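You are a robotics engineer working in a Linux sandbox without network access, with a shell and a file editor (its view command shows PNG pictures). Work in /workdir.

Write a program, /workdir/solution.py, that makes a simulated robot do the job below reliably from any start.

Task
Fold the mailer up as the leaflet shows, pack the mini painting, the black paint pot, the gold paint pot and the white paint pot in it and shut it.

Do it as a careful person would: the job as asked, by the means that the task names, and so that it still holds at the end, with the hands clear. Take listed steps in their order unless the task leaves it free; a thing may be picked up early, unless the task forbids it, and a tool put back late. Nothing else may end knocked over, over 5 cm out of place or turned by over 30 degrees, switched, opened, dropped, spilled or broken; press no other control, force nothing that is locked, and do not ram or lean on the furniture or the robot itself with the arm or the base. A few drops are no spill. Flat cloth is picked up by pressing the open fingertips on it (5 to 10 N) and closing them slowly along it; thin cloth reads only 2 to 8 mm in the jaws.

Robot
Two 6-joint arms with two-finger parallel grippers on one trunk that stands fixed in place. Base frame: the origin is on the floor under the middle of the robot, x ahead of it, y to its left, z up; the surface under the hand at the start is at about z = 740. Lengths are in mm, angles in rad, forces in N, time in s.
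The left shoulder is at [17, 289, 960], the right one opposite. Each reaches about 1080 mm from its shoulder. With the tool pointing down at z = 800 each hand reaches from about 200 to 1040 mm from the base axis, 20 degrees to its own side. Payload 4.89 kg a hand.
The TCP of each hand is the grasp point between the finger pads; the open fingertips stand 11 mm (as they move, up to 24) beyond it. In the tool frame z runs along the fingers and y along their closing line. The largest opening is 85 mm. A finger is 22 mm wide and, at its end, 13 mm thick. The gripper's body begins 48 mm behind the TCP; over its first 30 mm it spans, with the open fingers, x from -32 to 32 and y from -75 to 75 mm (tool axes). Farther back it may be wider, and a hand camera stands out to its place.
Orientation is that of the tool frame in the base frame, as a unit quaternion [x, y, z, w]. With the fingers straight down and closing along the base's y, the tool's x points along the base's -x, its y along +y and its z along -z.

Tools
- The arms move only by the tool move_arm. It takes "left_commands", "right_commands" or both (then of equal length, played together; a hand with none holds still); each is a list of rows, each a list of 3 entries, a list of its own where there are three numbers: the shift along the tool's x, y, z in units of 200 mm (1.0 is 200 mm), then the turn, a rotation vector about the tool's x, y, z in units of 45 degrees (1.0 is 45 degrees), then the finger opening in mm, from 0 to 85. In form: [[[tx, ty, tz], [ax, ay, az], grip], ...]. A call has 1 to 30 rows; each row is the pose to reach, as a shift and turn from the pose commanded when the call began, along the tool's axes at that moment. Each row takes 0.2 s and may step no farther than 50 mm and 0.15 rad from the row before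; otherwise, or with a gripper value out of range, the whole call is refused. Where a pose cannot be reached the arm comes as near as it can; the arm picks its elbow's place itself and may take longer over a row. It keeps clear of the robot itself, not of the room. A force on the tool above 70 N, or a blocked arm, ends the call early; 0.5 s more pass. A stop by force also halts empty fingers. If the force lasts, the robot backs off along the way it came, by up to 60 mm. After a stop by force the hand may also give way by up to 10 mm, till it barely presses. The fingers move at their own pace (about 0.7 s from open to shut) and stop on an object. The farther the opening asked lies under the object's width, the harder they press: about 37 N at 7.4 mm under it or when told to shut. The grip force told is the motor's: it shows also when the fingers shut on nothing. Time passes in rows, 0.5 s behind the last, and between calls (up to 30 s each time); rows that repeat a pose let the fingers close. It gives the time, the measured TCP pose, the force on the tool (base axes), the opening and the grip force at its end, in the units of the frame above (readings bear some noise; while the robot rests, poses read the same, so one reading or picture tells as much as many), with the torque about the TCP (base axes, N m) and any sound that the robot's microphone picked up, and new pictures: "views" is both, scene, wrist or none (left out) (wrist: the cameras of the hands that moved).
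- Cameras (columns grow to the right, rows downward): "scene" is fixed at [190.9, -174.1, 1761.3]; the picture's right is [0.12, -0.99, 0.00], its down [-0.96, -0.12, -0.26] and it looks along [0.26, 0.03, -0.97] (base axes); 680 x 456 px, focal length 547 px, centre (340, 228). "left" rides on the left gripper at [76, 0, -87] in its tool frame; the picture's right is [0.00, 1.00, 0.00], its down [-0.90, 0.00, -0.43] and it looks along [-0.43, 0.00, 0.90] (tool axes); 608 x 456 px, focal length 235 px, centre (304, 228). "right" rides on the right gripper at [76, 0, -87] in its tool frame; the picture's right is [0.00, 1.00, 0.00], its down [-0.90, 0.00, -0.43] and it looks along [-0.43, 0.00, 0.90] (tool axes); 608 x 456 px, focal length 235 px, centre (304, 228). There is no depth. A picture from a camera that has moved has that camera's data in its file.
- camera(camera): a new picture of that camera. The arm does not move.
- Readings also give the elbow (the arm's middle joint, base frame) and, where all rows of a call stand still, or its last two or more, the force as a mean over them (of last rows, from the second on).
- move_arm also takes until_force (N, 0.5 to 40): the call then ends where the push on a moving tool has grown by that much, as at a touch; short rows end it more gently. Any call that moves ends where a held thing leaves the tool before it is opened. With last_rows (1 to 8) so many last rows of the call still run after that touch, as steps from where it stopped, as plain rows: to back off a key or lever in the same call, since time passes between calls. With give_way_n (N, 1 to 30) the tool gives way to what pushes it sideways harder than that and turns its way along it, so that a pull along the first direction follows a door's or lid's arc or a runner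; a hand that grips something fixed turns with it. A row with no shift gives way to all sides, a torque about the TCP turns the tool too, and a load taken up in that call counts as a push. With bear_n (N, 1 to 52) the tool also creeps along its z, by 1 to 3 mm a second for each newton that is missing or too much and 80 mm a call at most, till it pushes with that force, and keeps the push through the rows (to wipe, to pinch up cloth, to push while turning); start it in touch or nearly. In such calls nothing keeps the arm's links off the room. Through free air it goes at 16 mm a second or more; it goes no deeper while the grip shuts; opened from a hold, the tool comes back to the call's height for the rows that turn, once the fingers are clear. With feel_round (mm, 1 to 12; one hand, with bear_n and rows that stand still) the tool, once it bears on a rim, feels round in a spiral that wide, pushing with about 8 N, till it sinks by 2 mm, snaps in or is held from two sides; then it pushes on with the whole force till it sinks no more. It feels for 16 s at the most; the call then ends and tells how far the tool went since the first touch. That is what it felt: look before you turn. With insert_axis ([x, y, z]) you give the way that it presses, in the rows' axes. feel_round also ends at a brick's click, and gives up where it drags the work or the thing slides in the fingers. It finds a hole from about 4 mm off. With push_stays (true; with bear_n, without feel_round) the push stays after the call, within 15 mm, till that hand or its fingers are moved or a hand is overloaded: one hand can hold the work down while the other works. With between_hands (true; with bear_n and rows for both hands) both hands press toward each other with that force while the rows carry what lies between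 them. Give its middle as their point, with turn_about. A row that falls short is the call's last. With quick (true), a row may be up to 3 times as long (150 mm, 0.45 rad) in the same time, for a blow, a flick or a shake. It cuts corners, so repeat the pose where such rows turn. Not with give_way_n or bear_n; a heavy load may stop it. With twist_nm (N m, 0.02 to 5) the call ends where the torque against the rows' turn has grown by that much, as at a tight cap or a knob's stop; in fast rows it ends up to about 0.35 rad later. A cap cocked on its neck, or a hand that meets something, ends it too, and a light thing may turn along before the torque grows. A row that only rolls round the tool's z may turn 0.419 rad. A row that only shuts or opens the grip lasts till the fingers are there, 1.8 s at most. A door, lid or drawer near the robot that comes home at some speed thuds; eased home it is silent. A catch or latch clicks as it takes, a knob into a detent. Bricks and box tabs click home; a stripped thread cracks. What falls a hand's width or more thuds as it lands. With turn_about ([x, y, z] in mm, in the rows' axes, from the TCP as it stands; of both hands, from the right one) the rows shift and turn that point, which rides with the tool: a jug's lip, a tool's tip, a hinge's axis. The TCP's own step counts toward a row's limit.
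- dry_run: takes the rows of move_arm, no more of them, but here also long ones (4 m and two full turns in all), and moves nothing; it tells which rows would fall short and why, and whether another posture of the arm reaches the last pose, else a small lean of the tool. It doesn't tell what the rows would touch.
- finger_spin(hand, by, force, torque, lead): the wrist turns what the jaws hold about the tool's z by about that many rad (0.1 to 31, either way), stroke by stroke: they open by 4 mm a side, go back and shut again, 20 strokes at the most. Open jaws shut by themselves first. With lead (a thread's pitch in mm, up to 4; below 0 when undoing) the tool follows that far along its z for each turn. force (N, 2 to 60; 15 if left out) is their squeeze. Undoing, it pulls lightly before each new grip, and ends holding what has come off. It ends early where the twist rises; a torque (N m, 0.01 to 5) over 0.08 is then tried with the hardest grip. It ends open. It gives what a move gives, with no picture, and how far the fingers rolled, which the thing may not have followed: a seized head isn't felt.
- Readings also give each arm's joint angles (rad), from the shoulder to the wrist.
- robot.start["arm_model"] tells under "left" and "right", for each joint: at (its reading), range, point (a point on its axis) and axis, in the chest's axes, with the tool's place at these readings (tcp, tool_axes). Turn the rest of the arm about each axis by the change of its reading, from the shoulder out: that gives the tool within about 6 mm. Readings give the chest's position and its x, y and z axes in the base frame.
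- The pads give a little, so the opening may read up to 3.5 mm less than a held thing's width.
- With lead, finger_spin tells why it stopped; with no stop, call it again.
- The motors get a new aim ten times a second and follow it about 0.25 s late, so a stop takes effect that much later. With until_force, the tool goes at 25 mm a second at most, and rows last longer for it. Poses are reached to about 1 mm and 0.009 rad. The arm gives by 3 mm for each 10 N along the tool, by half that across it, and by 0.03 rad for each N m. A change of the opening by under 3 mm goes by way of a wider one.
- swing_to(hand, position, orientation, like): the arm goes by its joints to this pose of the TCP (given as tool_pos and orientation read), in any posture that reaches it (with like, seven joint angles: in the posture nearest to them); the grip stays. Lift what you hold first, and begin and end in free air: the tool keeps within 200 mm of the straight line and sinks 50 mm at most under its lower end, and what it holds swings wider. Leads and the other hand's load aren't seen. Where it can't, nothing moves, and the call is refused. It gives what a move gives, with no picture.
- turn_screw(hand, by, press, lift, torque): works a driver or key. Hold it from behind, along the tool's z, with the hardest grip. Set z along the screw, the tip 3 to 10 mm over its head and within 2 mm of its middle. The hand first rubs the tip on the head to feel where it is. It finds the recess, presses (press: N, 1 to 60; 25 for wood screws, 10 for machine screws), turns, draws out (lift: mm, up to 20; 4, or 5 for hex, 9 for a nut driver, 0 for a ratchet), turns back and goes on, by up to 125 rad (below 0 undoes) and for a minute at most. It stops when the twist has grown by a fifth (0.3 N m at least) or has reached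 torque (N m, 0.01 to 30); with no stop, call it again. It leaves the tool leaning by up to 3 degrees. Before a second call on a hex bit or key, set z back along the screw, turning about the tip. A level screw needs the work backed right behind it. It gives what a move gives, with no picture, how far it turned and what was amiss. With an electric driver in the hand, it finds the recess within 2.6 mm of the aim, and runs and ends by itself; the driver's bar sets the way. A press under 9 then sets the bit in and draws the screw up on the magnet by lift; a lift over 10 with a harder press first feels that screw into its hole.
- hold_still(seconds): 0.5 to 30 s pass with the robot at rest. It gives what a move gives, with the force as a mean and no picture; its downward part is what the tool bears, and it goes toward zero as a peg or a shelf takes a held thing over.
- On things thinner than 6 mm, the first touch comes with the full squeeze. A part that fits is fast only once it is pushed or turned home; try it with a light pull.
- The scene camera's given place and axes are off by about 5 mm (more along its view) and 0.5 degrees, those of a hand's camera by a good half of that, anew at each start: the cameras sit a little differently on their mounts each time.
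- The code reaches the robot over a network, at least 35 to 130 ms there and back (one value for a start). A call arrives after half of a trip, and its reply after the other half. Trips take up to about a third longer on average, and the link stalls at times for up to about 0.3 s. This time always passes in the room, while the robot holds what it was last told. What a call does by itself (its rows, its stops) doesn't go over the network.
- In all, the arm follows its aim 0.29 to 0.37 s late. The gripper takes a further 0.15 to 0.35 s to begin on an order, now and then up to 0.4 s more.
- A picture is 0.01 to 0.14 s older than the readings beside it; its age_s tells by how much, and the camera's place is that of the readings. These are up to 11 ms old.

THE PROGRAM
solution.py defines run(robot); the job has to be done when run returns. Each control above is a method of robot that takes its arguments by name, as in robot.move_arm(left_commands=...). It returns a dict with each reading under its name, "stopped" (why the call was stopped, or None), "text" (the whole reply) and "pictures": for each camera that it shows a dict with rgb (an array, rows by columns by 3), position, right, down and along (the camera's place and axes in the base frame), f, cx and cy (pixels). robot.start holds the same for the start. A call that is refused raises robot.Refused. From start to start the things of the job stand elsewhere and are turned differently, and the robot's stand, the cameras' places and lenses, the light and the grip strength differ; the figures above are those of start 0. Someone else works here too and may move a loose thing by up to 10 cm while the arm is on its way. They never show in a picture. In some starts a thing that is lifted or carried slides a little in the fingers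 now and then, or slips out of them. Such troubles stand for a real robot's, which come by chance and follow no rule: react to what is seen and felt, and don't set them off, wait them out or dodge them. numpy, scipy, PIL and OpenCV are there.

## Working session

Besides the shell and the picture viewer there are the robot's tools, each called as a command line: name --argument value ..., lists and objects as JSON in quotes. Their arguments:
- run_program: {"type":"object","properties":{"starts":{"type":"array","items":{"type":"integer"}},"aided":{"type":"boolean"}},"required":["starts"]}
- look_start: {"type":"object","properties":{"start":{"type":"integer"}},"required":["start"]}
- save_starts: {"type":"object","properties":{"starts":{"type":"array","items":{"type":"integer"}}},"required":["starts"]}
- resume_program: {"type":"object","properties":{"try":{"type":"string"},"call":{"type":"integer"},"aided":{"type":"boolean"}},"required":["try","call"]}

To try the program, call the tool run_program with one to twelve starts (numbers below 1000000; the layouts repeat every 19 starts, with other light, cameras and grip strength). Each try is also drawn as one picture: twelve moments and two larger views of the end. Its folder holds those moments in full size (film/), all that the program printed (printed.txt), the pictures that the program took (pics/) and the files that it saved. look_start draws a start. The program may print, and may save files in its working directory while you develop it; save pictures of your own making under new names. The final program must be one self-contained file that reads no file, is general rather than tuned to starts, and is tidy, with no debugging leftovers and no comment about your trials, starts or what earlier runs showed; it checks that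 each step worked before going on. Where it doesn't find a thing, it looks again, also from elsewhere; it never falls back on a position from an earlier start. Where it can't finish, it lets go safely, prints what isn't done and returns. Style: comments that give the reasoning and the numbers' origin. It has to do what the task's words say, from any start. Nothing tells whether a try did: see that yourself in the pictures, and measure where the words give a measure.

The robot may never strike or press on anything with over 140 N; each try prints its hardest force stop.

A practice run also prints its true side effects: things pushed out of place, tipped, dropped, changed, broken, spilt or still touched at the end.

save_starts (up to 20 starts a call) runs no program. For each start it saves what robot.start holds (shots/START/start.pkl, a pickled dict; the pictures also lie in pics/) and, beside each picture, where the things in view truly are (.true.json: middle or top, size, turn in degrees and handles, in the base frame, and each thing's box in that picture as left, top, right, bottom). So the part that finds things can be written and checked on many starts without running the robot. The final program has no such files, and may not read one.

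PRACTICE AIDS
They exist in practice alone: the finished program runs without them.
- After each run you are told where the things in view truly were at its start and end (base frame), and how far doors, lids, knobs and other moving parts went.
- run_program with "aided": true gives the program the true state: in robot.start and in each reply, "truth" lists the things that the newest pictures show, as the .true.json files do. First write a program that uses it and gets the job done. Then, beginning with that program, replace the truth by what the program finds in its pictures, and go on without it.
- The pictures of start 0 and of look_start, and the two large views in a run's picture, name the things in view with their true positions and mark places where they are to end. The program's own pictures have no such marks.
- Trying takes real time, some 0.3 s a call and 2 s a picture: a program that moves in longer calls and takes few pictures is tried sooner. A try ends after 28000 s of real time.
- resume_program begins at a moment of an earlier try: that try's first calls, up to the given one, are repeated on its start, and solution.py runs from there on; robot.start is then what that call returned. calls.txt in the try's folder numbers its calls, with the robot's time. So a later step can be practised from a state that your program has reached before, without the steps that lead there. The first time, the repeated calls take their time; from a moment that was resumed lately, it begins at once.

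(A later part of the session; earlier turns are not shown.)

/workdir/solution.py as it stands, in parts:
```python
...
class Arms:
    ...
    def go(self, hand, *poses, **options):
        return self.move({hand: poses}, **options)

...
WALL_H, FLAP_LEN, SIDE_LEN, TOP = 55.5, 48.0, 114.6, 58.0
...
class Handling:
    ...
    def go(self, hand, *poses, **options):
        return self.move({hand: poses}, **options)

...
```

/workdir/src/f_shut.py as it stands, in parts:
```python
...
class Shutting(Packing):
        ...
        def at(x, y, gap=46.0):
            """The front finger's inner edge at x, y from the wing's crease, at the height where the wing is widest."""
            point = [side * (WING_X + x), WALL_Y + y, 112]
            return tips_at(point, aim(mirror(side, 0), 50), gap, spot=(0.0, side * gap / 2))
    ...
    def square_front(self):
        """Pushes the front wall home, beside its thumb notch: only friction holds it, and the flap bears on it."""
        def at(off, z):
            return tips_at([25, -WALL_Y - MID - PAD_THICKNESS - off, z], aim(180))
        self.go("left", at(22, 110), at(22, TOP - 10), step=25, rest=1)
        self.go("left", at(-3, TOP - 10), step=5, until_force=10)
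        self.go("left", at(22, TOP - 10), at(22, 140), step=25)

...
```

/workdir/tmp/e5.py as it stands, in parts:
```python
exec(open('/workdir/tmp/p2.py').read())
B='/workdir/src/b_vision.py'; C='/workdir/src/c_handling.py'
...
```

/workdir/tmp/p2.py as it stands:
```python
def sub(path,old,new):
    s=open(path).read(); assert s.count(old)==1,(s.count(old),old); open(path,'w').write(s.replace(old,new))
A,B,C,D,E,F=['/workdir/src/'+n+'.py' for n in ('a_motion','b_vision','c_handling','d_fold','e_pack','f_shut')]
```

```bash
cd /workdir && cat runs/070_start161/log.txt | cut -c1-200 | grep -v "^[0-9]*s #[0-9]* \(look\|arrive\)" | tail -52
```

```text
PEEK at call 1 {'F': 89.6, 'B': 86.9, 'Lid': 2.6, 'T': 37.6, 'rfe': 90.5, 'rbe': 90.3, 'lt': 82.1, 'ro': 90.5, 'rt': 88.1, 'ri': 91.1, 'lw': 91.9, 'rw': 92.3} [509.0, 331.0, 741.0] 0
817s #4 run:1854 F=90 B=87 Lid=3 T=38 lfe=89 lt=82 ro=90 rt=88 ri=91 rw=92 mail@[509 331 741]-92t0 mini@[-36 -15  11]177t0 blac@[-41  30  15]-127t0 gold@[18 30 15]-121t0 whit@[ 39 -18  15]-127t0 | l[ 
819s #5 run:1854 lo=90 li=97 lw=92 | l[-21 -32  49] g0.0
822s #6 run:1855 F=84 mail@[506 333 741]-90t0 mini@[-36 -15  11]179t0 blac@[-40  30  15]-125t0 gold@[19 30 15]-119t0 whit@[ 39 -18  15]-125t0 | l[-21 -46  50] g0.0 F[3 5 1]
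PEEK pulled 2 {'F': 83.5, 'lfe': 89.4, 'rfe': 91.1, 'lo': 89.5, 'lt': 82.3, 'li': 96.9, 'ro': 90.5, 'rt': 88.1, 'ri': 91.1, 'lw': 91.8, 'rw': 92.3} [506.0, 333.0, 741.0] 0
824s #10 run:1856 rfe=91 | l[ -22 -110  111] g0.0
PEEK let go 3 {'F': 83.6, 'B': 86.9, 'Lid': 2.6, 'lfe': 89.4, 'rfe': 91.1, 'lt': 82.3, 'ro': 90.5, 'rt': 88.1, 'ri': 91.1, 'rw': 92.3} [506.0, 333.0, 741.0] 0
826s #14 run:1857 rfe=89 | r[ 92 -13  82] g51.4
   OFF right [ -1.5   0.9 -12.3]
  SEE 4 look:823<run True [0.71, 0.7, 0.58, 0.77, 0.83, 0.82, 0.75, 0.69, 0.75, 0.91, 0.91] Lid~0 err[-0.8 -1. ] -0.2 rt:99/88 lt:103/82 
  STEP shut
   OFF right [ -1.2   0.6 -10.9]
  SEE 5 glance<tuck_flap True [0.86]  err[-0.8 -1. ] -0.2 rt:99/88 lt:103/82 
839s #22 tuck_flap:1634  | r[ 95 -14  59] g50.5
842s #23 press:851 rbe=91 | r[ 95 -13  53] g51.7 F[ 2 -4 31]
843s #24 press:858 rfe=91 | r[ 95 -14  54] g51.2 F[ 2 -1 27]
846s #25 tuck_flap:1637  | l[-12  23 155] g85.2
849s #26 tuck_flap:1638 Lid=52 | l[-10 -54 125] g85.2 F[-1  1  2]
851s #27 tuck_flap:1639  | l[-11 -41 118] g56.5
852s #28 tuck_flap:1641  | l[-11 -39 111] g56.5 F[-2  2  0]
853s #29 tuck_flap:1641 T=49 | l[-12 -36 106] g56.5 F[ 1 -1  2]
855s #30 tuck_flap:1641 T=63 | l[-11 -33  99] g56.5 F[ 1 -1  2]
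856s #31 tuck_flap:1641 T=77 | l[-11 -28  93] g56.5 F[ 0 -2  2]
857s #32 tuck_flap:1641 T=92 | l[-12 -20  88] g57.0 F[ 2 -3  4]
859s #33 tuck_flap:1641 T=105 | l[-12 -13  85] g58.1 F[ 1 -3  7]
861s #34 tuck_flap:1641 T=120 | l[-12  -6  83] g58.1 F[ 1 -1  6]
862s #35 tuck_flap:1643 Lid=57 | l[-12  -9  78] g57.5 F[-1  0  6]
864s #36 tuck_flap:1643 Lid=63 T=114 | l[-12 -13  73] g57.5 F[-2 -1  7]
865s #37 tuck_flap:1643 Lid=67 T=109 | l[-12 -16  71] g57.1 F[ 1 -2  7]
866s #38 tuck_flap:1643 Lid=72 T=105 | l[-12 -18  68] g57.1 F[ 2 -1  7]
867s #39 tuck_flap:1643 Lid=77 T=97 | l[-12 -21  65] g57.1 F[ 2 -2  8]
869s #40 tuck_flap:1644 Lid=84 T=94 | l[-13 -32  67] g85.4 F[0 3 5]
870s #41 tuck_flap:1645 Lid=91 T=88 | l[-12 -33  64] g85.1 F[-1  1  6]
872s #42 tuck_flap:1646  | l[-11 -34  73] g85.1
873s #43 tuck_flap:1647  | l[-11 -33 113] g85.1
PEEK before 6 {'F': 83.7, 'B': 91.4, 'Lid': 91.2, 'T': 88.2, 'lfe': 89.4, 'rfe': 91.1, 'rbe': 91.1, 'lo': 89.5, 'lt': 82.5, 'li': 96.7, 'ro': 90.5, 'rt': 88.2, 'ri': 91.1, 'lw': 91.8, 'rw': 92.2} [506
876s #47 square_front:1657 B=91 | l[ 22 -84  47] g0.0
877s #48 square_front:1658 F=91 B=89 Lid=93 T=86 | l[ 23 -61  48] g0.0 F[ -2 -10   1]
879s #49 square_front:1659  | l[ 22 -84 141] g0.0
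PEEK after 7 {'F': 91.4, 'B': 89.2, 'Lid': 93.4, 'T': 85.9, 'lfe': 89.5, 'rfe': 91.1, 'lo': 89.5, 'lt': 82.7, 'li': 96.5, 'ro': 90.5, 'rt': 88.2, 'ri': 91.1, 'lw': 91.8} [507.0, 334.0, 741.0] 0
   STOP 53 stopped in row 2 (right hand): the held thing left the tool; the commanded pose is now the measured 
882s #54 tuck_flap:1649  | r[ 95 -12  97] g49.2
   PIN left [-0.   0.1  0.2] [-0.   0.1  0.2] 
   PIN right [-0.   0.3 -0.1] [-0.   0.3 -0.1] 
  SEE 8 look:823<shut True [0.98, 0.97, 0.7, 0.76, 0.8, 0.85, 0.81, 0.72, 0.65, 0.66, 0.98] Lid~94 err[-0.1 -1. ] -0.0 rt:100/88 lt:103/83 
  SEE 9 glance<press_home True [0.97]  at[506.9 333. ] -90.0 
897s #64 press_home:1665  | l[  0 -26  54] g0.1 F[ 1 -2  5]
902s #66 press_home:1668  | l[  0 -27  63] g0.1
  SEE 10 look:823<repeat True [0.97, 0.97, 0.69, 0.75, 0.79, 0.85, 0.81, 0.73, 0.64, 0.65, 0.97] Lid~93 at[506.8 332.9] -90.0 
PEEK end 11 {'F': 91.4, 'B': 89.2, 'Lid': 93.4, 'T': 85.9, 'lo': 89.5, 'lt': 82.7, 'li': 96.5, 'ro': 89.5, 'rt': 88.2, 'ri': 91.1, 'lw': 91.8, 'rw': 92.2} None None
```

```bash
cd /workdir && python3 - <<'EOF'
exec(open('/workdir/tmp/p2.py').read())
sub('/workdir/src/f_shut.py','''        self.go("left", at(-3, TOP - 10), step=5, until_force=10)''','''        self.go("left", at(-3, TOP - 10), step=5, until_force=8)''')
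EOF
cat src/*.py > solution.py && python3 -m py_compile solution.py && python3 tmp/unused.py; awk 'length>120' solution.py; wc -l solution.py; cp solution.py old/final_071.py; grep -n "open(\|pickle\|truth\|import" solution.py
```

```text
unused run 1686
1700 solution.py
11:import re
12:from collections import namedtuple
13:from contextlib import suppress
14:from functools import partial
15:from itertools import product
16:from operator import itemgetter
18:import cv2
19:import numpy as np
20:from scipy.spatial.distance import cdist
21:from scipy.spatial.transform import Rotation
```

run_program --starts '[165,166,167,168,169,170,171,172,173,174,175,176]'

```text
start 165: the program ran to its end; ended at 875 s after 429 calls; force stops 0; side effects: none; picture: runs/071_start165/film.png
truly, at the start (base frame, mm): mailer middle [538.0, 237.0, 741.0], turned -95.0 degrees; mini painting middle [524.0, -117.0, 754.0], turned 170.0 degrees; mailer inside top [542.0, 236.0, 743.0], turned -95.0 degrees; black paint pot middle [631.0, -82.0, 758.0], turned 158.0 degrees; gold paint pot middle [612.0, -158.0, 758.0], turned 167.0 degrees; white paint pot middle [593.0, -233.0, 758.0], turned 176.0 degrees; small goods board middle [563.0, -147.0, 743.0], turned 166.0 degrees; mailer front wall middle [460.0, 244.0, 741.0], turned to 0.0 degrees (shut 90.0, open 0.0); mailer left outer wall middle [548.0, 355.0, 741.0], turned to -0.0 degrees (shut 90.0, open 0.0); mailer back wall middle [617.0, 230.0, 741.0], turned to -0.0 degrees (shut 90.0, open 0.0); mailer left front ear middle [470.0, 353.0, 741.0], turned to -0.0 degrees (shut 90.0, open 0.0); mailer left back ear middle [625.0, 339.0, 741.0], turned to 0.0 degrees (shut 90.0, open 0.0); mailer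 left wall top middle [551.0, 386.0, 741.0], turned to -0.0 degrees (shut 90.0, open 0.0); mailer left inner wall middle [554.0, 415.0, 741.0], turned to -0.0 degrees (shut 90.0, open 0.0); mailer right outer wall middle [528.0, 119.0, 741.0], turned to -0.0 degrees (shut 90.0, open 0.0); mailer right front ear middle [451.0, 134.0, 741.0], turned to -0.0 degrees (shut 90.0, open 0.0)
truly, at the end (base frame, mm): mailer middle [511.0, 335.0, 741.0], turned -91.0 degrees; mailer right wall top middle [509.0, 247.0, 797.0], turned to 84.2 degrees (shut 90.0, open 0.0); mailer left wall top middle [513.0, 423.0, 797.0], turned to 84.8 degrees (shut 90.0, open 0.0); mailer right lid wing middle [511.0, 256.0, 774.0], turned to 91.2 degrees (shut 90.0, open 0.0); mailer left lid wing middle [515.0, 414.0, 774.0], turned to 92.7 degrees (shut 90.0, open 0.0); mailer right outer wall middle [509.0, 244.0, 769.0], turned to 89.5 degrees (shut 90.0, open 0.0); mailer left outer wall middle [513.0, 426.0, 769.0], turned to 89.5 degrees (shut 90.0, open 0.0); mailer right inner wall middle [509.0, 251.0, 771.0], turned to 95.0 degrees (shut 90.0, open 0.0); mailer left inner wall middle [513.0, 419.0, 770.0], turned to 94.4 degrees (shut 90.0, open 0.0); mailer lid middle [513.0, 335.0, 794.0], turned to 93.1 degrees (shut 90.0, open 0.0); mailer front wall middle [460.0, 336.0, 769.0], turned to 91.1 degrees (shut 90.0, open 0.0); mailer tuck flap middle [463.0, 336.0, 768.0], turned to 86.2 degrees (shut 90.0, open 0.0); mailer back wall middle [563.0, 334.0, 769.0], turned to 89.5 degrees (shut 90.0, open 0.0); small goods board middle [563.0, -147.0, 743.0], turned 166.0 degrees
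truly, parts that move: mailer front wall turns from 90 (shut) to 0 (open) degrees: 0 at the start, 0 to 138.5 on the way, 91.1 at the end; mailer left outer wall turns from 90 (shut) to 0 (open) degrees: -0 at the start, -0.7 to 90.7 on the way, 89.5 at the end; mailer back wall turns from 90 (shut) to 0 (open) degrees: -0 at the start, -0.1 to 148.6 on the way, 89.5 at the end; mailer left front ear turns from 90 (shut) to 0 (open) degrees: -0 at the start, -7.8 to 165.6 on the way, 89.4 at the end; mailer left back ear turns from 90 (shut) to 0 (open) degrees: 0 at the start, -29.2 to 164.4 on the way, 89.4 at the end; mailer left wall top turns from 90 (shut) to 0 (open) degrees: -0 at the start, -0 to 97.5 on the way, 84.8 at the end; mailer left inner wall turns from 90 (shut) to 0 (open) degrees: -0 at the start, -0 to 100.4 on the way, 94.4 at the end; mailer right outer wall turns from 90 (shut) to 0 (open) degrees: -0 at the start, -0 to 90.7 on the way, 89.5 at the end
Setback: the inner wall did not come down beside the outer one.
The mailer is folded, packed and shut.

start 166: the program ran to its end; ended at 811 s after 398 calls; force stops 0; side effects: none; picture: runs/071_start166/film.png
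truly, at the start (base frame, mm): mailer middle [460.0, 235.0, 741.0], turned -98.0 degrees; mini painting middle [484.0, -221.0, 754.0], turned -65.0 degrees; mailer inside top [464.0, 234.0, 743.0], turned -98.0 degrees; black paint pot middle [394.0, -153.0, 758.0], turned -77.0 degrees; gold paint pot middle [467.0, -126.0, 758.0], turned -68.0 degrees; white paint pot middle [540.0, -98.0, 758.0], turned -59.0 degrees; small goods board middle [487.0, -172.0, 743.0], turned -69.0 degrees; mailer leaflet middle [774.0, -95.0, 873.0], turned -88.0 degrees; mailer lid middle [615.0, 212.0, 741.0], turned to -0.0 degrees (shut 90.0, open 0.0); mailer left lid wing middle [630.0, 310.0, 741.0], turned to 0.0 degrees (shut 90.0, open 0.0); mailer tuck flap middle [688.0, 201.0, 741.0], turned to -0.0 degrees (shut 90.0, open 0.0); mailer back wall middle [538.0, 223.0, 741.0], turned to -0.0 degrees (shut 90.0, open 0.0); mailer left back ear middle [553.0, 332.0, 741.0], turned to 0.0 degrees (shut 90.0, open 0.0); mailer right lid wing middle [601.0, 114.0, 741.0], turned to 0.0 degrees (shut 90.0, open 0.0); mailer right back ear middle [521.0, 115.0, 741.0], turned to 0.0 degrees (shut 90.0, open 0.0); mailer left outer wall middle [477.0, 352.0, 741.0], turned to -0.0 degrees (shut 90.0, open 0.0)
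truly, at the end (base frame, mm): mailer right wall top middle [510.0, 253.0, 797.0], turned to 84.0 degrees (shut 90.0, open 0.0); mailer left wall top middle [507.0, 429.0, 797.0], turned to 84.9 degrees (shut 90.0, open 0.0); mailer right lid wing middle [512.0, 262.0, 774.0], turned to 92.2 degrees (shut 90.0, open 0.0); mailer left lid wing middle [510.0, 420.0, 774.0], turned to 91.1 degrees (shut 90.0, open 0.0); mailer right outer wall middle [510.0, 250.0, 769.0], turned to 89.5 degrees (shut 90.0, open 0.0); mailer right inner wall middle [510.0, 257.0, 771.0], turned to 95.2 degrees (shut 90.0, open 0.0); mailer left outer wall middle [507.0, 432.0, 769.0], turned to 89.5 degrees (shut 90.0, open 0.0); mailer left inner wall middle [507.0, 425.0, 770.0], turned to 94.3 degrees (shut 90.0, open 0.0); mailer lid middle [511.0, 341.0, 794.0], turned to 93.4 degrees (shut 90.0, open 0.0); mailer front wall middle [458.0, 340.0, 769.0], turned to 91.4 degrees (shut 90.0, open 0.0); mailer back wall middle [560.0, 342.0, 769.0], turned to 89.2 degrees (shut 90.0, open 0.0); small goods board middle [487.0, -172.0, 743.0], turned -69.0 degrees; mailer leaflet middle [774.0, -95.0, 873.0], turned -88.0 degrees
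truly, parts that move: mailer lid turns from 90 (shut) to 0 (open) degrees: -0 at the start, -0 to 93.4 on the way, 93.4 at the end; mailer left lid wing turns from 90 (shut) to 0 (open) degrees: 0 at the start, 0 to 156.3 on the way, 91.1 at the end; mailer tuck flap turns from 90 (shut) to 0 (open) degrees: -0 at the start, -0 to 114.3 on the way, 85.9 at the end; mailer back wall turns from 90 (shut) to 0 (open) degrees: -0 at the start, -0 to 148.3 on the way, 89.2 at the end; mailer left back ear turns from 90 (shut) to 0 (open) degrees: 0 at the start, -28 to 164.4 on the way, 89.4 at the end; mailer right lid wing turns from 90 (shut) to 0 (open) degrees: 0 at the start, 0 to 156.8 on the way, 92.2 at the end; mailer right back ear turns from 90 (shut) to 0 (open) degrees: 0 at the start, -12.2 to 164.1 on the way, 89.4 at the end; mailer left outer wall turns from 90 (shut) to 0 (open) degrees: -0 at the start, -0.2 to 90.7 on the way, 89.5 at the end
The mailer is folded, packed and shut.

start 167: the program ran to its end; ended at 792 s after 395 calls; force stops 0; side effects: none; picture: runs/071_start167/film.png
truly, at the start (base frame, mm): mailer middle [552.0, 179.0, 741.0], turned 6.0 degrees; mini painting middle [541.0, -166.0, 754.0], turned -79.0 degrees; mailer inside top [551.0, 183.0, 743.0], turned 6.0 degrees; black paint pot middle [470.0, -79.0, 758.0], turned -91.0 degrees; gold paint pot middle [547.0, -70.0, 758.0], turned -82.0 degrees; white paint pot middle [625.0, -60.0, 758.0], turned -73.0 degrees; mailer back wall middle [543.0, 258.0, 741.0], turned to -0.0 degrees (shut 90.0, open 0.0); mailer right back ear middle [653.0, 268.0, 741.0], turned to 0.0 degrees (shut 90.0, open 0.0); mailer lid middle [535.0, 335.0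, 741.0], turned to -0.0 degrees (shut 90.0, open 0.0); mailer front wall middle [560.0, 101.0, 741.0], turned to 0.0 degrees (shut 90.0, open 0.0); mailer right outer wall middle [670.0, 192.0, 741.0], turned to -0.0 degrees (shut 90.0, open 0.0); mailer left back ear middle [434.0, 245.0, 741.0], turned to 0.0 degrees (shut 90.0, open 0.0); mailer left outer wall middle [434.0, 167.0, 741.0], turned to -0.0 degrees (shut 90.0, open 0.0); mailer right lid wing middle [634.0, 346.0, 741.0], turned to 0.0 degrees (shut 90.0, open 0.0); mailer right wall top middle [700.0, 195.0, 741.0], turned to -0.0 degrees (shut 90.0, open 0.0); mailer left lid wing middle [436.0, 325.0, 741.0], turned to 0.0 degrees (shut 90.0, open 0.0)
truly, at the end (base frame, mm): mailer left wall top middle [495.0, 421.0, 797.0], turned to 82.7 degrees (shut 90.0, open 0.0); mailer right wall top middle [497.0, 246.0, 797.0], turned to 81.8 degrees (shut 90.0, open 0.0); mailer left lid wing middle [498.0, 412.0, 774.0], turned to 92.5 degrees (shut 90.0, open 0.0); mailer left outer wall middle [495.0, 425.0, 769.0], turned to 89.5 degrees (shut 90.0, open 0.0); mailer left inner wall middle [495.0, 417.0, 771.0], turned to 96.5 degrees (shut 90.0, open 0.0); mailer right lid wing middle [500.0, 255.0, 774.0], turned to 94.0 degrees (shut 90.0, open 0.0); mailer right outer wall middle [497.0, 243.0, 769.0], turned to 89.6 degrees (shut 90.0, open 0.0); mailer right inner wall middle [497.0, 250.0, 771.0], turned to 97.4 degrees (shut 90.0, open 0.0); mailer lid middle [498.0, 334.0, 794.0], turned to 93.4 degrees (shut 90.0, open 0.0); mailer front wall middle [445.0, 333.0, 769.0], turned to 91.4 degrees (shut 90.0, open 0.0); mailer back wall middle [548.0, 334.0, 769.0], turned to 89.2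 degrees (shut 90.0, open 0.0); small goods board middle [555.0, -119.0, 743.0], turned -83.0 degrees
truly, parts that move: mailer back wall turns from 90 (shut) to 0 (open) degrees: -0 at the start, -0 to 148.7 on the way, 89.2 at the end; mailer right back ear turns from 90 (shut) to 0 (open) degrees: 0 at the start, -13.2 to 161.5 on the way, 89.9 at the end; mailer lid turns from 90 (shut) to 0 (open) degrees: -0 at the start, -0 to 93.4 on the way, 93.4 at the end; mailer front wall turns from 90 (shut) to 0 (open) degrees: 0 at the start, 0 to 143.1 on the way, 91.4 at the end; mailer right outer wall turns from 90 (shut) to 0 (open) degrees: -0 at the start, -0 to 90.9 on the way, 89.6 at the end; mailer left back ear turns from 90 (shut) to 0 (open) degrees: 0 at the start, -29.9 to 165.2 on the way, 89.4 at the end; mailer left outer wall turns from 90 (shut) to 0 (open) degrees: -0 at the start, -0.2 to 90.8 on the way, 89.5 at the end; mailer right lid wing turns from 90 (shut) to 0 (open) degrees: 0 at the start, 0 to 159.6 on the way, 94 at the end
The mailer is folded, packed and shut.

start 168: the program ran to its end; ended at 795 s after 397 calls; force stops 0; side effects: none; picture: runs/071_start168/film.png
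truly, at the start (base frame, mm): mailer middle [602.0, 218.0, 741.0], turned -67.0 degrees; mini painting middle [602.0, -194.0, 754.0], turned 98.0 degrees; mailer inside top [606.0, 219.0, 743.0], turned -67.0 degrees; black paint pot middle [668.0, -284.0, 758.0], turned 86.0 degrees; gold paint pot middle [590.0, -290.0, 758.0], turned 95.0 degrees; white paint pot middle [512.0, -295.0, 758.0], turned 104.0 degrees; small goods board middle [585.0, -240.0, 743.0], turned 94.0 degrees; mailer back wall middle [675.0, 249.0, 741.0], turned to -0.0 degrees (shut 90.0, open 0.0); mailer lid middle [746.0, 279.0, 741.0], turned to -0.0 degrees (shut 90.0, open 0.0); mailer left back ear middle [631.0, 349.0, 741.0], turned to 0.0 degrees (shut 90.0, open 0.0); mailer left lid wing middle [708.0, 370.0, 741.0], turned to 0.0 degrees (shut 90.0, open 0.0); mailer left outer wall middle [556.0, 327.0, 741.0], turned to -0.0 degrees (shut 90.0, open 0.0); mailer right back ear middle [717.0, 147.0, 741.0], turned to 0.0 degrees (shut 90.0, open 0.0); mailer tuck flap middle [814.0, 307.0, 741.0], turned to -0.0 degrees (shut 90.0, open 0.0); mailer right lid wing middle [786.0, 187.0, 741.0], turned to 0.0 degrees (shut 90.0, open 0.0); mailer left wall top middle [544.0, 355.0, 741.0], turned to -0.0 degrees (shut 90.0, open 0.0)
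truly, at the end (base frame, mm): mailer left wall top middle [501.0, 422.0, 797.0], turned to 85.1 degrees (shut 90.0, open 0.0); mailer right wall top middle [502.0, 247.0, 797.0], turned to 85.2 degrees (shut 90.0, open 0.0); mailer left lid wing middle [504.0, 414.0, 774.0], turned to 91.4 degrees (shut 90.0, open 0.0); mailer right lid wing middle [505.0, 256.0, 774.0], turned to 91.8 degrees (shut 90.0, open 0.0); mailer left outer wall middle [501.0, 426.0, 769.0], turned to 89.5 degrees (shut 90.0, open 0.0); mailer right outer wall middle [502.0, 244.0, 769.0], turned to 89.5 degrees (shut 90.0, open 0.0); mailer left inner wall middle [501.0, 418.0, 770.0], turned to 94.1 degrees (shut 90.0, open 0.0); mailer right inner wall middle [502.0, 251.0, 770.0], turned to 94.0 degrees (shut 90.0, open 0.0); mailer lid middle [504.0, 335.0, 794.0], turned to 93.6 degrees (shut 90.0, open 0.0); mailer front wall middle [451.0, 334.0, 769.0], turned to 91.4 degrees (shut 90.0, open 0.0); mailer tuck flap middle [454.0, 334.0, 768.0], turned to 85.8 degrees (shut 90.0, open 0.0); mailer back wall middle [553.0, 335.0, 769.0], turned to 89.1 degrees (shut 90.0, open 0.0)
truly, parts that move: mailer back wall turns from 90 (shut) to 0 (open) degrees: -0 at the start, -0.1 to 148.4 on the way, 89.1 at the end; mailer lid turns from 90 (shut) to 0 (open) degrees: -0 at the start, -0 to 93.6 on the way, 93.6 at the end; mailer left back ear turns from 90 (shut) to 0 (open) degrees: 0 at the start, -28.3 to 166.5 on the way, 89.4 at the end; mailer left lid wing turns from 90 (shut) to 0 (open) degrees: 0 at the start, 0 to 156.4 on the way, 91.4 at the end; mailer left outer wall turns from 90 (shut) to 0 (open) degrees: -0 at the start, -0.3 to 90.8 on the way, 89.5 at the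 end; mailer right back ear turns from 90 (shut) to 0 (open) degrees: 0 at the start, -12.4 to 163.7 on the way, 89.4 at the end; mailer tuck flap turns from 90 (shut) to 0 (open) degrees: -0 at the start, -0 to 116.4 on the way, 85.8 at the end; mailer right lid wing turns from 90 (shut) to 0 (open) degrees: 0 at the start, 0 to 156.7 on the way, 91.8 at the end
The mailer is folded, packed and shut.

start 169: the program ran to its end; ended at 842 s after 408 calls; force stops 0; side effects: none; picture: runs/071_start169/film.png
truly, at the start (base frame, mm): mailer middle [470.0, 205.0, 741.0], turned -58.0 degrees; mini painting middle [577.0, -155.0, 754.0], turned -5.0 degrees; mailer inside top [474.0, 207.0, 743.0], turned -58.0 degrees; black paint pot middle [474.0, -200.0, 758.0], turned -17.0 degrees; gold paint pot middle [486.0, -123.0, 758.0], turned -8.0 degrees; white paint pot middle [498.0, -46.0, 758.0], turned 1.0 degrees; mailer leaflet middle [778.0, -169.0, 873.0], turned -89.0 degrees; mailer tuck flap middle [665.0, 327.0, 741.0], turned to -0.0 degrees (shut 90.0, open 0.0); mailer lid middle [603.0, 288.0, 741.0], turned to -0.0 degrees (shut 90.0, open 0.0); mailer right lid wing middle [656.0, 204.0, 741.0], turned to 0.0 degrees (shut 90.0, open 0.0); mailer left lid wing middle [550.0, 372.0, 741.0], turned to 0.0 degrees (shut 90.0, open 0.0); mailer back wall middle [537.0, 247.0, 741.0], turned to -0.0 degrees (shut 90.0, open 0.0); mailer right back ear middle [595.0, 153.0, 741.0], turned to 0.0 degrees (shut 90.0, open 0.0); mailer left back ear middle [477.0, 339.0, 741.0], turned to 0.0 degrees (shut 90.0, open 0.0); small goods board middle [536.0, -128.0, 743.0], turned -9.0 degrees; mailer right outer wall middle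 [534.0, 104.0, 741.0], turned to -0.0 degrees (shut 90.0, open 0.0)
truly, at the end (base frame, mm): mailer right wall top middle [506.0, 248.0, 797.0], turned to 82.5 degrees (shut 90.0, open 0.0); mailer left wall top middle [514.0, 423.0, 797.0], turned to 84.9 degrees (shut 90.0, open 0.0); mailer right lid wing middle [509.0, 256.0, 774.0], turned to 90.7 degrees (shut 90.0, open 0.0); mailer left lid wing middle [516.0, 414.0, 774.0], turned to 92.3 degrees (shut 90.0, open 0.0); mailer right outer wall middle [506.0, 245.0, 769.0], turned to 89.5 degrees (shut 90.0, open 0.0); mailer right inner wall middle [506.0, 252.0, 771.0], turned to 96.6 degrees (shut 90.0, open 0.0); mailer left outer wall middle [514.0, 426.0, 769.0], turned to 89.5 degrees (shut 90.0, open 0.0); mailer left inner wall middle [513.0, 419.0, 770.0], turned to 94.3 degrees (shut 90.0, open 0.0); mailer lid middle [512.0, 335.0, 794.0], turned to 93.4 degrees (shut 90.0, open 0.0); mailer front wall middle [459.0, 338.0, 769.0], turned to 91.4 degrees (shut 90.0, open 0.0); mailer back wall middle [562.0, 333.0, 769.0], turned to 89.2 degrees (shut 90.0, open 0.0); small goods board middle [536.0, -128.0, 743.0], turned -9.0 degrees
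truly, parts that move: mailer tuck flap turns from 90 (shut) to 0 (open) degrees: -0 at the start, -0 to 116.5 on the way, 85.9 at the end; mailer lid turns from 90 (shut) to 0 (open) degrees: -0 at the start, -0 to 93.4 on the way, 93.4 at the end; mailer right lid wing turns from 90 (shut) to 0 (open) degrees: 0 at the start, 0 to 155.8 on the way, 90.7 at the end; mailer left lid wing turns from 90 (shut) to 0 (open) degrees: 0 at the start, 0 to 157.2 on the way, 92.3 at the end; mailer back wall turns from 90 (shut) to 0 (open) degrees: -0 at the start, -0.1 to 149.3 on the way, 89.2 at the end; mailer right back ear turns from 90 (shut) to 0 (open) degrees: 0 at the start, -14.3 to 165.1 on the way, 89.5 at the end; mailer left back ear turns from 90 (shut) to 0 (open) degrees: 0 at the start, -32.1 to 167.5 on the way, 89.4 at the end; mailer right outer wall turns from 90 (shut) to 0 (open) degrees: -0 at the start, -0 to 90.7 on the way, 89.5 at the end
Setback: the black paint pot is not in the fingers.
The mailer is folded, packed and shut.

start 170: the program ran to its end; ended at 805 s after 400 calls; force stops 0; side effects: none; picture: runs/071_start170/film.png
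truly, at the start (base frame, mm): mailer middle [437.0, 237.0, 741.0], turned -59.0 degrees; mini painting middle [474.0, -228.0, 754.0], turned -109.0 degrees; mailer inside top [440.0, 239.0, 743.0], turned -59.0 degrees; black paint pot middle [455.0, -117.0, 758.0], turned -121.0 degrees; gold paint pot middle [527.0, -147.0, 758.0], turned -112.0 degrees; white paint pot middle [599.0, -177.0, 758.0], turned -103.0 degrees; mailer leaflet middle [782.0, -174.0, 873.0], turned -91.0 degrees; mailer tuck flap middle [635.0, 354.0, 741.0], turned to -0.0 degrees (shut 90.0, open 0.0); mailer lid middle [572.0, 316.0, 741.0], turned to -0.0 degrees (shut 90.0, open 0.0); small goods board middle [509.0, -194.0, 743.0], turned -113.0 degrees; mailer right lid wing middle [623.0, 231.0, 741.0], turned to 0.0 degrees (shut 90.0, open 0.0); mailer back wall middle [505.0, 277.0, 741.0], turned to -0.0 degrees (shut 90.0, open 0.0); mailer left lid wing middle [522.0, 402.0, 741.0], turned to 0.0 degrees (shut 90.0, open 0.0); mailer right back ear middle [560.0, 182.0, 741.0], turned to 0.0 degrees (shut 90.0, open 0.0); mailer left back ear middle [448.0, 371.0, 741.0], turned to 0.0 degrees (shut 90.0, open 0.0); mailer right outer wall middle [497.0, 135.0, 741.0], turned to -0.0 degrees (shut 90.0, open 0.0)
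truly, at the end (base frame, mm): mailer left wall top middle [510.0, 424.0, 797.0], turned to 84.5 degrees (shut 90.0, open 0.0); mailer right wall top middle [504.0, 248.0, 797.0], turned to 83.9 degrees (shut 90.0, open 0.0); mailer left lid wing middle [512.0, 415.0, 774.0], turned to 92.6 degrees (shut 90.0, open 0.0); mailer right lid wing middle [507.0, 257.0, 774.0], turned to 92.4 degrees (shut 90.0, open 0.0); mailer left outer wall middle [510.0, 427.0, 769.0], turned to 89.5 degrees (shut 90.0, open 0.0); mailer right outer wall middle [504.0, 245.0, 769.0], turned to 89.5 degrees (shut 90.0, open 0.0); mailer left inner wall middle [510.0, 420.0, 770.0], turned to 94.7 degrees (shut 90.0, open 0.0); mailer right inner wall middle [504.0, 252.0, 771.0], turned to 95.3 degrees (shut 90.0, open 0.0); mailer lid middle [509.0, 336.0, 794.0], turned to 93.3 degrees (shut 90.0, open 0.0); mailer front wall middle [456.0, 338.0, 769.0], turned to 91.2 degrees (shut 90.0, open 0.0); mailer tuck flap middle [459.0, 338.0, 768.0], turned to 86.1 degrees (shut 90.0, open 0.0); mailer back wall middle [559.0, 334.0, 769.0], turned to 89.4 degrees (shut 90.0, open 0.0)
truly, parts that move: mailer tuck flap turns from 90 (shut) to 0 (open) degrees: -0 at the start, -0 to 118.8 on the way, 86.1 at the end; mailer lid turns from 90 (shut) to 0 (open) degrees: -0 at the start, -0 to 93.3 on the way, 93.3 at the end; mailer right lid wing turns from 90 (shut) to 0 (open) degrees: 0 at the start, 0 to 157.2 on the way, 92.4 at the end; mailer back wall turns from 90 (shut) to 0 (open) degrees: -0 at the start, -0 to 148.3 on the way, 89.4 at the end; mailer left lid wing turns from 90 (shut) to 0 (open) degrees: 0 at the start, 0 to 157.4 on the way, 92.6 at the end; mailer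 right back ear turns from 90 (shut) to 0 (open) degrees: 0 at the start, -12.5 to 163.5 on the way, 89.4 at the end; mailer left back ear turns from 90 (shut) to 0 (open) degrees: 0 at the start, -28.1 to 166.3 on the way, 89.4 at the end; mailer right outer wall turns from 90 (shut) to 0 (open) degrees: -0 at the start, -0 to 90.7 on the way, 89.5 at the end
The mailer is folded, packed and shut.

start 171: the program ran to its end; ended at 801 s after 395 calls; force stops 0; side effects: none; picture: runs/071_start171/film.png
truly, at the start (base frame, mm): mailer middle [519.0, 117.0, 741.0], turned -112.0 degrees; mini painting middle [540.0, -307.0, 754.0], turned -49.0 degrees; mailer inside top [522.0, 115.0, 743.0], turned -112.0 degrees; black paint pot middle [434.0, -268.0, 758.0], turned -61.0 degrees; gold paint pot middle [496.0, -221.0, 758.0], turned -52.0 degrees; white paint pot middle [558.0, -174.0, 758.0], turned -43.0 degrees; mailer back wall middle [592.0, 87.0, 741.0], turned to -0.0 degrees (shut 90.0, open 0.0); mailer front wall middle [445.0, 146.0, 741.0], turned to 0.0 degrees (shut 90.0, open 0.0); mailer left outer wall middle [562.0, 227.0, 741.0], turned to -0.0 degrees (shut 90.0, open 0.0); mailer left back ear middle [631.0, 190.0, 741.0], turned to 0.0 degrees (shut 90.0, open 0.0); mailer lid middle [664.0, 59.0, 741.0], turned to -0.0 degrees (shut 90.0, open 0.0); mailer left wall top middle [574.0, 255.0, 741.0], turned to -0.0 degrees (shut 90.0, open 0.0); mailer left front ear middle [487.0, 247.0, 741.0], turned to -0.0 degrees (shut 90.0, open 0.0); mailer right outer wall middle [475.0, 7.0, 741.0], turned to -0.0 degrees (shut 90.0, open 0.0); mailer right back ear middle [550.0, -14.0, 741.0], turned to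 0.0 degrees (shut 90.0, open 0.0); mailer left lid wing middle [701.0, 151.0, 741.0], turned to 0.0 degrees (shut 90.0, open 0.0)
truly, at the end (base frame, mm): mailer right wall top middle [503.0, 254.0, 797.0], turned to 90.3 degrees (shut 90.0, open 0.0); mailer left wall top middle [505.0, 430.0, 797.0], turned to 88.4 degrees (shut 90.0, open 0.0); mailer right lid wing middle [506.0, 263.0, 774.0], turned to 92.4 degrees (shut 90.0, open 0.0); mailer right outer wall middle [503.0, 251.0, 769.0], turned to 89.5 degrees (shut 90.0, open 0.0); mailer left lid wing middle [508.0, 421.0, 774.0], turned to 92.1 degrees (shut 90.0, open 0.0); mailer left outer wall middle [505.0, 433.0, 769.0], turned to 89.5 degrees (shut 90.0, open 0.0); mailer right inner wall middle [503.0, 258.0, 770.0], turned to 89.0 degrees (shut 90.0, open 0.0); mailer left inner wall middle [505.0, 426.0, 770.0], turned to 90.9 degrees (shut 90.0, open 0.0); mailer lid middle [507.0, 342.0, 794.0], turned to 93.4 degrees (shut 90.0, open 0.0); mailer front wall middle [453.0, 342.0, 769.0], turned to 91.4 degrees (shut 90.0, open 0.0); mailer tuck flap middle [456.0, 342.0, 768.0], turned to 85.9 degrees (shut 90.0, open 0.0); mailer back wall middle [556.0, 341.0, 769.0], turned to 89.2 degrees (shut 90.0, open 0.0)
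truly, parts that move: mailer back wall turns from 90 (shut) to 0 (open) degrees: -0 at the start, -0 to 148.3 on the way, 89.2 at the end; mailer front wall turns from 90 (shut) to 0 (open) degrees: 0 at the start, 0 to 139.6 on the way, 91.4 at the end; mailer left outer wall turns from 90 (shut) to 0 (open) degrees: -0 at the start, -0.2 to 90.7 on the way, 89.5 at the end; mailer left back ear turns from 90 (shut) to 0 (open) degrees: 0 at the start, -27.9 to 162.9 on the way, 89.4 at the end; mailer lid turns from 90 (shut) to 0 (open) degrees: -0 at the start, -1.1 to 93.5 on the way, 93.4 at the end; mailer left wall top turns from 90 (shut) to 0 (open) degrees: -0 at the start, -0 to 97.4 on the way, 88.4 at the end; mailer left front ear turns from 90 (shut) to 0 (open) degrees: -0 at the start, -10.2 to 167.2 on the way, 89.5 at the end; mailer right outer wall turns from 90 (shut) to 0 (open) degrees: -0 at the start, -0 to 90.7 on the way, 89.5 at the end
The mailer is folded, packed and shut.

start 172: the program ran to its end; ended at 808 s after 397 calls; force stops 0; side effects: none; picture: runs/071_start172/film.png
truly, at the start (base frame, mm): mailer middle [579.0, 161.0, 741.0], turned -60.0 degrees; mini painting middle [497.0, -166.0, 754.0], turned -7.0 degrees; mailer inside top [583.0, 163.0, 743.0], turned -60.0 degrees; black paint pot middle [392.0, -206.0, 758.0], turned -19.0 degrees; gold paint pot middle [407.0, -130.0, 758.0], turned -10.0 degrees; white paint pot middle [422.0, -53.0, 758.0], turned -1.0 degrees; mailer leaflet middle [727.0, -283.0, 873.0], turned -84.0 degrees; mailer left back ear middle [592.0, 295.0, 741.0], turned to 0.0 degrees (shut 90.0, open 0.0); mailer left outer wall middle [520.0, 264.0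, 741.0], turned to -0.0 degrees (shut 90.0, open 0.0); mailer left wall top middle [505.0, 291.0, 741.0], turned to -0.0 degrees (shut 90.0, open 0.0); mailer left inner wall middle [490.0, 316.0, 741.0], turned to -0.0 degrees (shut 90.0, open 0.0); mailer left lid wing middle [665.0, 326.0, 741.0], turned to 0.0 degrees (shut 90.0, open 0.0); mailer back wall middle [648.0, 201.0, 741.0], turned to -0.0 degrees (shut 90.0, open 0.0); mailer left front ear middle [457.0, 217.0, 741.0], turned to -0.0 degrees (shut 90.0, open 0.0); mailer lid middle [715.0, 240.0, 741.0], turned to -0.0 degrees (shut 90.0, open 0.0); mailer front wall middle [511.0, 122.0, 741.0], turned to 0.0 degrees (shut 90.0, open 0.0)
truly, at the end (base frame, mm): mailer right wall top middle [508.0, 243.0, 797.0], turned to 88.1 degrees (shut 90.0, open 0.0); mailer left wall top middle [512.0, 418.0, 796.0], turned to 93.9 degrees (shut 90.0, open 0.0); mailer right lid wing middle [511.0, 252.0, 774.0], turned to 91.6 degrees (shut 90.0, open 0.0); mailer left lid wing middle [515.0, 410.0, 774.0], turned to 91.1 degrees (shut 90.0, open 0.0); mailer right outer wall middle [508.0, 240.0, 769.0], turned to 89.5 degrees (shut 90.0, open 0.0); mailer left outer wall middle [512.0, 422.0, 769.0], turned to 89.5 degrees (shut 90.0, open 0.0); mailer right inner wall middle [508.0, 247.0, 770.0], turned to 91.1 degrees (shut 90.0, open 0.0); mailer left inner wall middle [512.0, 415.0, 769.0], turned to 85.3 degrees (shut 90.0, open 0.0); mailer lid middle [512.0, 331.0, 794.0], turned to 93.4 degrees (shut 90.0, open 0.0); mailer front wall middle [459.0, 332.0, 769.0], turned to 91.4 degrees (shut 90.0, open 0.0); mailer tuck flap middle [462.0, 332.0, 768.0], turned to 85.9 degrees (shut 90.0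, open 0.0); mailer back wall middle [562.0, 329.0, 769.0], turned to 89.2 degrees (shut 90.0, open 0.0); small goods board middle [457.0, -137.0, 743.0], turned -11.0 degrees
truly, parts that move: mailer left back ear turns from 90 (shut) to 0 (open) degrees: 0 at the start, -30.6 to 164.9 on the way, 89.4 at the end; mailer left outer wall turns from 90 (shut) to 0 (open) degrees: -0 at the start, -0.2 to 90.8 on the way, 89.5 at the end; mailer left wall top turns from 90 (shut) to 0 (open) degrees: -0 at the start, -0 to 97.9 on the way, 93.9 at the end; mailer left inner wall turns from 90 (shut) to 0 (open) degrees: -0 at the start, -0 to 101 on the way, 85.3 at the end; mailer left lid wing turns from 90 (shut) to 0 (open) degrees: 0 at the start, 0 to 156.5 on the way, 91.1 at the end; mailer back wall turns from 90 (shut) to 0 (open) degrees: -0 at the start, -0.1 to 148.9 on the way, 89.2 at the end; mailer left front ear turns from 90 (shut) to 0 (open) degrees: -0 at the start, -20.7 to 169.3 on the way, 89.5 at the end; mailer lid turns from 90 (shut) to 0 (open) degrees: -0 at the start, -0 to 93.5 on the way, 93.4 at the end
The mailer is folded, packed and shut.

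start 173: the program ran to its end; ended at 811 s after 398 calls; force stops 0; side effects: none; picture: runs/071_start173/film.png
truly, at the start (base frame, mm): mailer middle [474.0, 134.0, 741.0], turned -70.0 degrees; mini painting middle [570.0, -275.0, 754.0], turned -71.0 degrees; mailer inside top [478.0, 135.0, 743.0], turned -70.0 degrees; black paint pot middle [488.0, -198.0, 758.0], turned -83.0 degrees; gold paint pot middle [564.0, -178.0, 758.0], turned -74.0 degrees; white paint pot middle [639.0, -159.0, 758.0], turned -65.0 degrees; mailer right lid wing middle [656.0, 94.0, 741.0], turned to 0.0 degrees (shut 90.0, open 0.0); mailer lid middle [621.0, 187.0, 741.0], turned to -0.0 degrees (shut 90.0, open 0.0); mailer right back ear middle [584.0, 57.0, 741.0], turned to 0.0 degrees (shut 90.0, open 0.0); mailer back wall middle [549.0, 161.0, 741.0], turned to -0.0 degrees (shut 90.0, open 0.0); mailer tuck flap middle [691.0, 212.0, 741.0], turned to -0.0 degrees (shut 90.0, open 0.0); mailer leaflet middle [849.0, -127.0, 873.0], turned -90.0 degrees; small goods board middle [578.0, -226.0, 743.0], turned -75.0 degrees; mailer right outer wall middle [514.0, 23.0, 741.0], turned to -0.0 degrees (shut 90.0, open 0.0); mailer left lid wing middle [588.0, 281.0, 741.0], turned to 0.0 degrees (shut 90.0, open 0.0); mailer right wall top middle [525.0, -6.0, 741.0], turned to -0.0 degrees (shut 90.0, open 0.0)
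truly, at the end (base frame, mm): mailer right wall top middle [503.0, 246.0, 797.0], turned to 85.3 degrees (shut 90.0, open 0.0); mailer left wall top middle [504.0, 421.0, 797.0], turned to 87.0 degrees (shut 90.0, open 0.0); mailer left lid wing middle [507.0, 412.0, 774.0], turned to 92.4 degrees (shut 90.0, open 0.0); mailer right lid wing middle [505.0, 255.0, 774.0], turned to 92.1 degrees (shut 90.0, open 0.0); mailer right outer wall middle [502.0, 243.0, 769.0], turned to 89.5 degrees (shut 90.0, open 0.0); mailer left outer wall middle [504.0, 425.0, 769.0], turned to 89.5 degrees (shut 90.0, open 0.0); mailer right inner wall middle [503.0, 250.0, 770.0], turned to 94.0 degrees (shut 90.0, open 0.0); mailer left inner wall middle [504.0, 417.0, 770.0], turned to 92.3 degrees (shut 90.0, open 0.0); mailer lid middle [506.0, 334.0, 794.0], turned to 93.4 degrees (shut 90.0, open 0.0); mailer front wall middle [452.0, 334.0, 769.0], turned to 91.4 degrees (shut 90.0, open 0.0); mailer tuck flap middle [455.0, 334.0, 768.0], turned to 85.9 degrees (shut 90.0, open 0.0); mailer back wall middle [555.0, 333.0, 769.0], turned to 89.2 degrees (shut 90.0, open 0.0)
truly, parts that move: mailer right lid wing turns from 90 (shut) to 0 (open) degrees: 0 at the start, 0 to 156.7 on the way, 92.1 at the end; mailer lid turns from 90 (shut) to 0 (open) degrees: -0 at the start, -0 to 93.5 on the way, 93.4 at the end; mailer right back ear turns from 90 (shut) to 0 (open) degrees: 0 at the start, -12.5 to 164.5 on the way, 90 at the end; mailer back wall turns from 90 (shut) to 0 (open) degrees: -0 at the start, -0.1 to 148.4 on the way, 89.2 at the end; mailer tuck flap turns from 90 (shut) to 0 (open) degrees: -0 at the start, -0 to 117.2 on the way, 85.9 at the end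; mailer right outer wall turns from 90 (shut) to 0 (open) degrees: -0 at the start, -0 to 90.9 on the way, 89.5 at the end; mailer left lid wing turns from 90 (shut) to 0 (open) degrees: 0 at the start, 0 to 157.2 on the way, 92.4 at the end; mailer right wall top turns from 90 (shut) to 0 (open) degrees: -0 at the start, -0 to 92.7 on the way, 85.3 at the end
The mailer is folded, packed and shut.

start 174: the program ran to its end; ended at 829 s after 411 calls; force stops 0; side effects: none; picture: runs/071_start174/film.png
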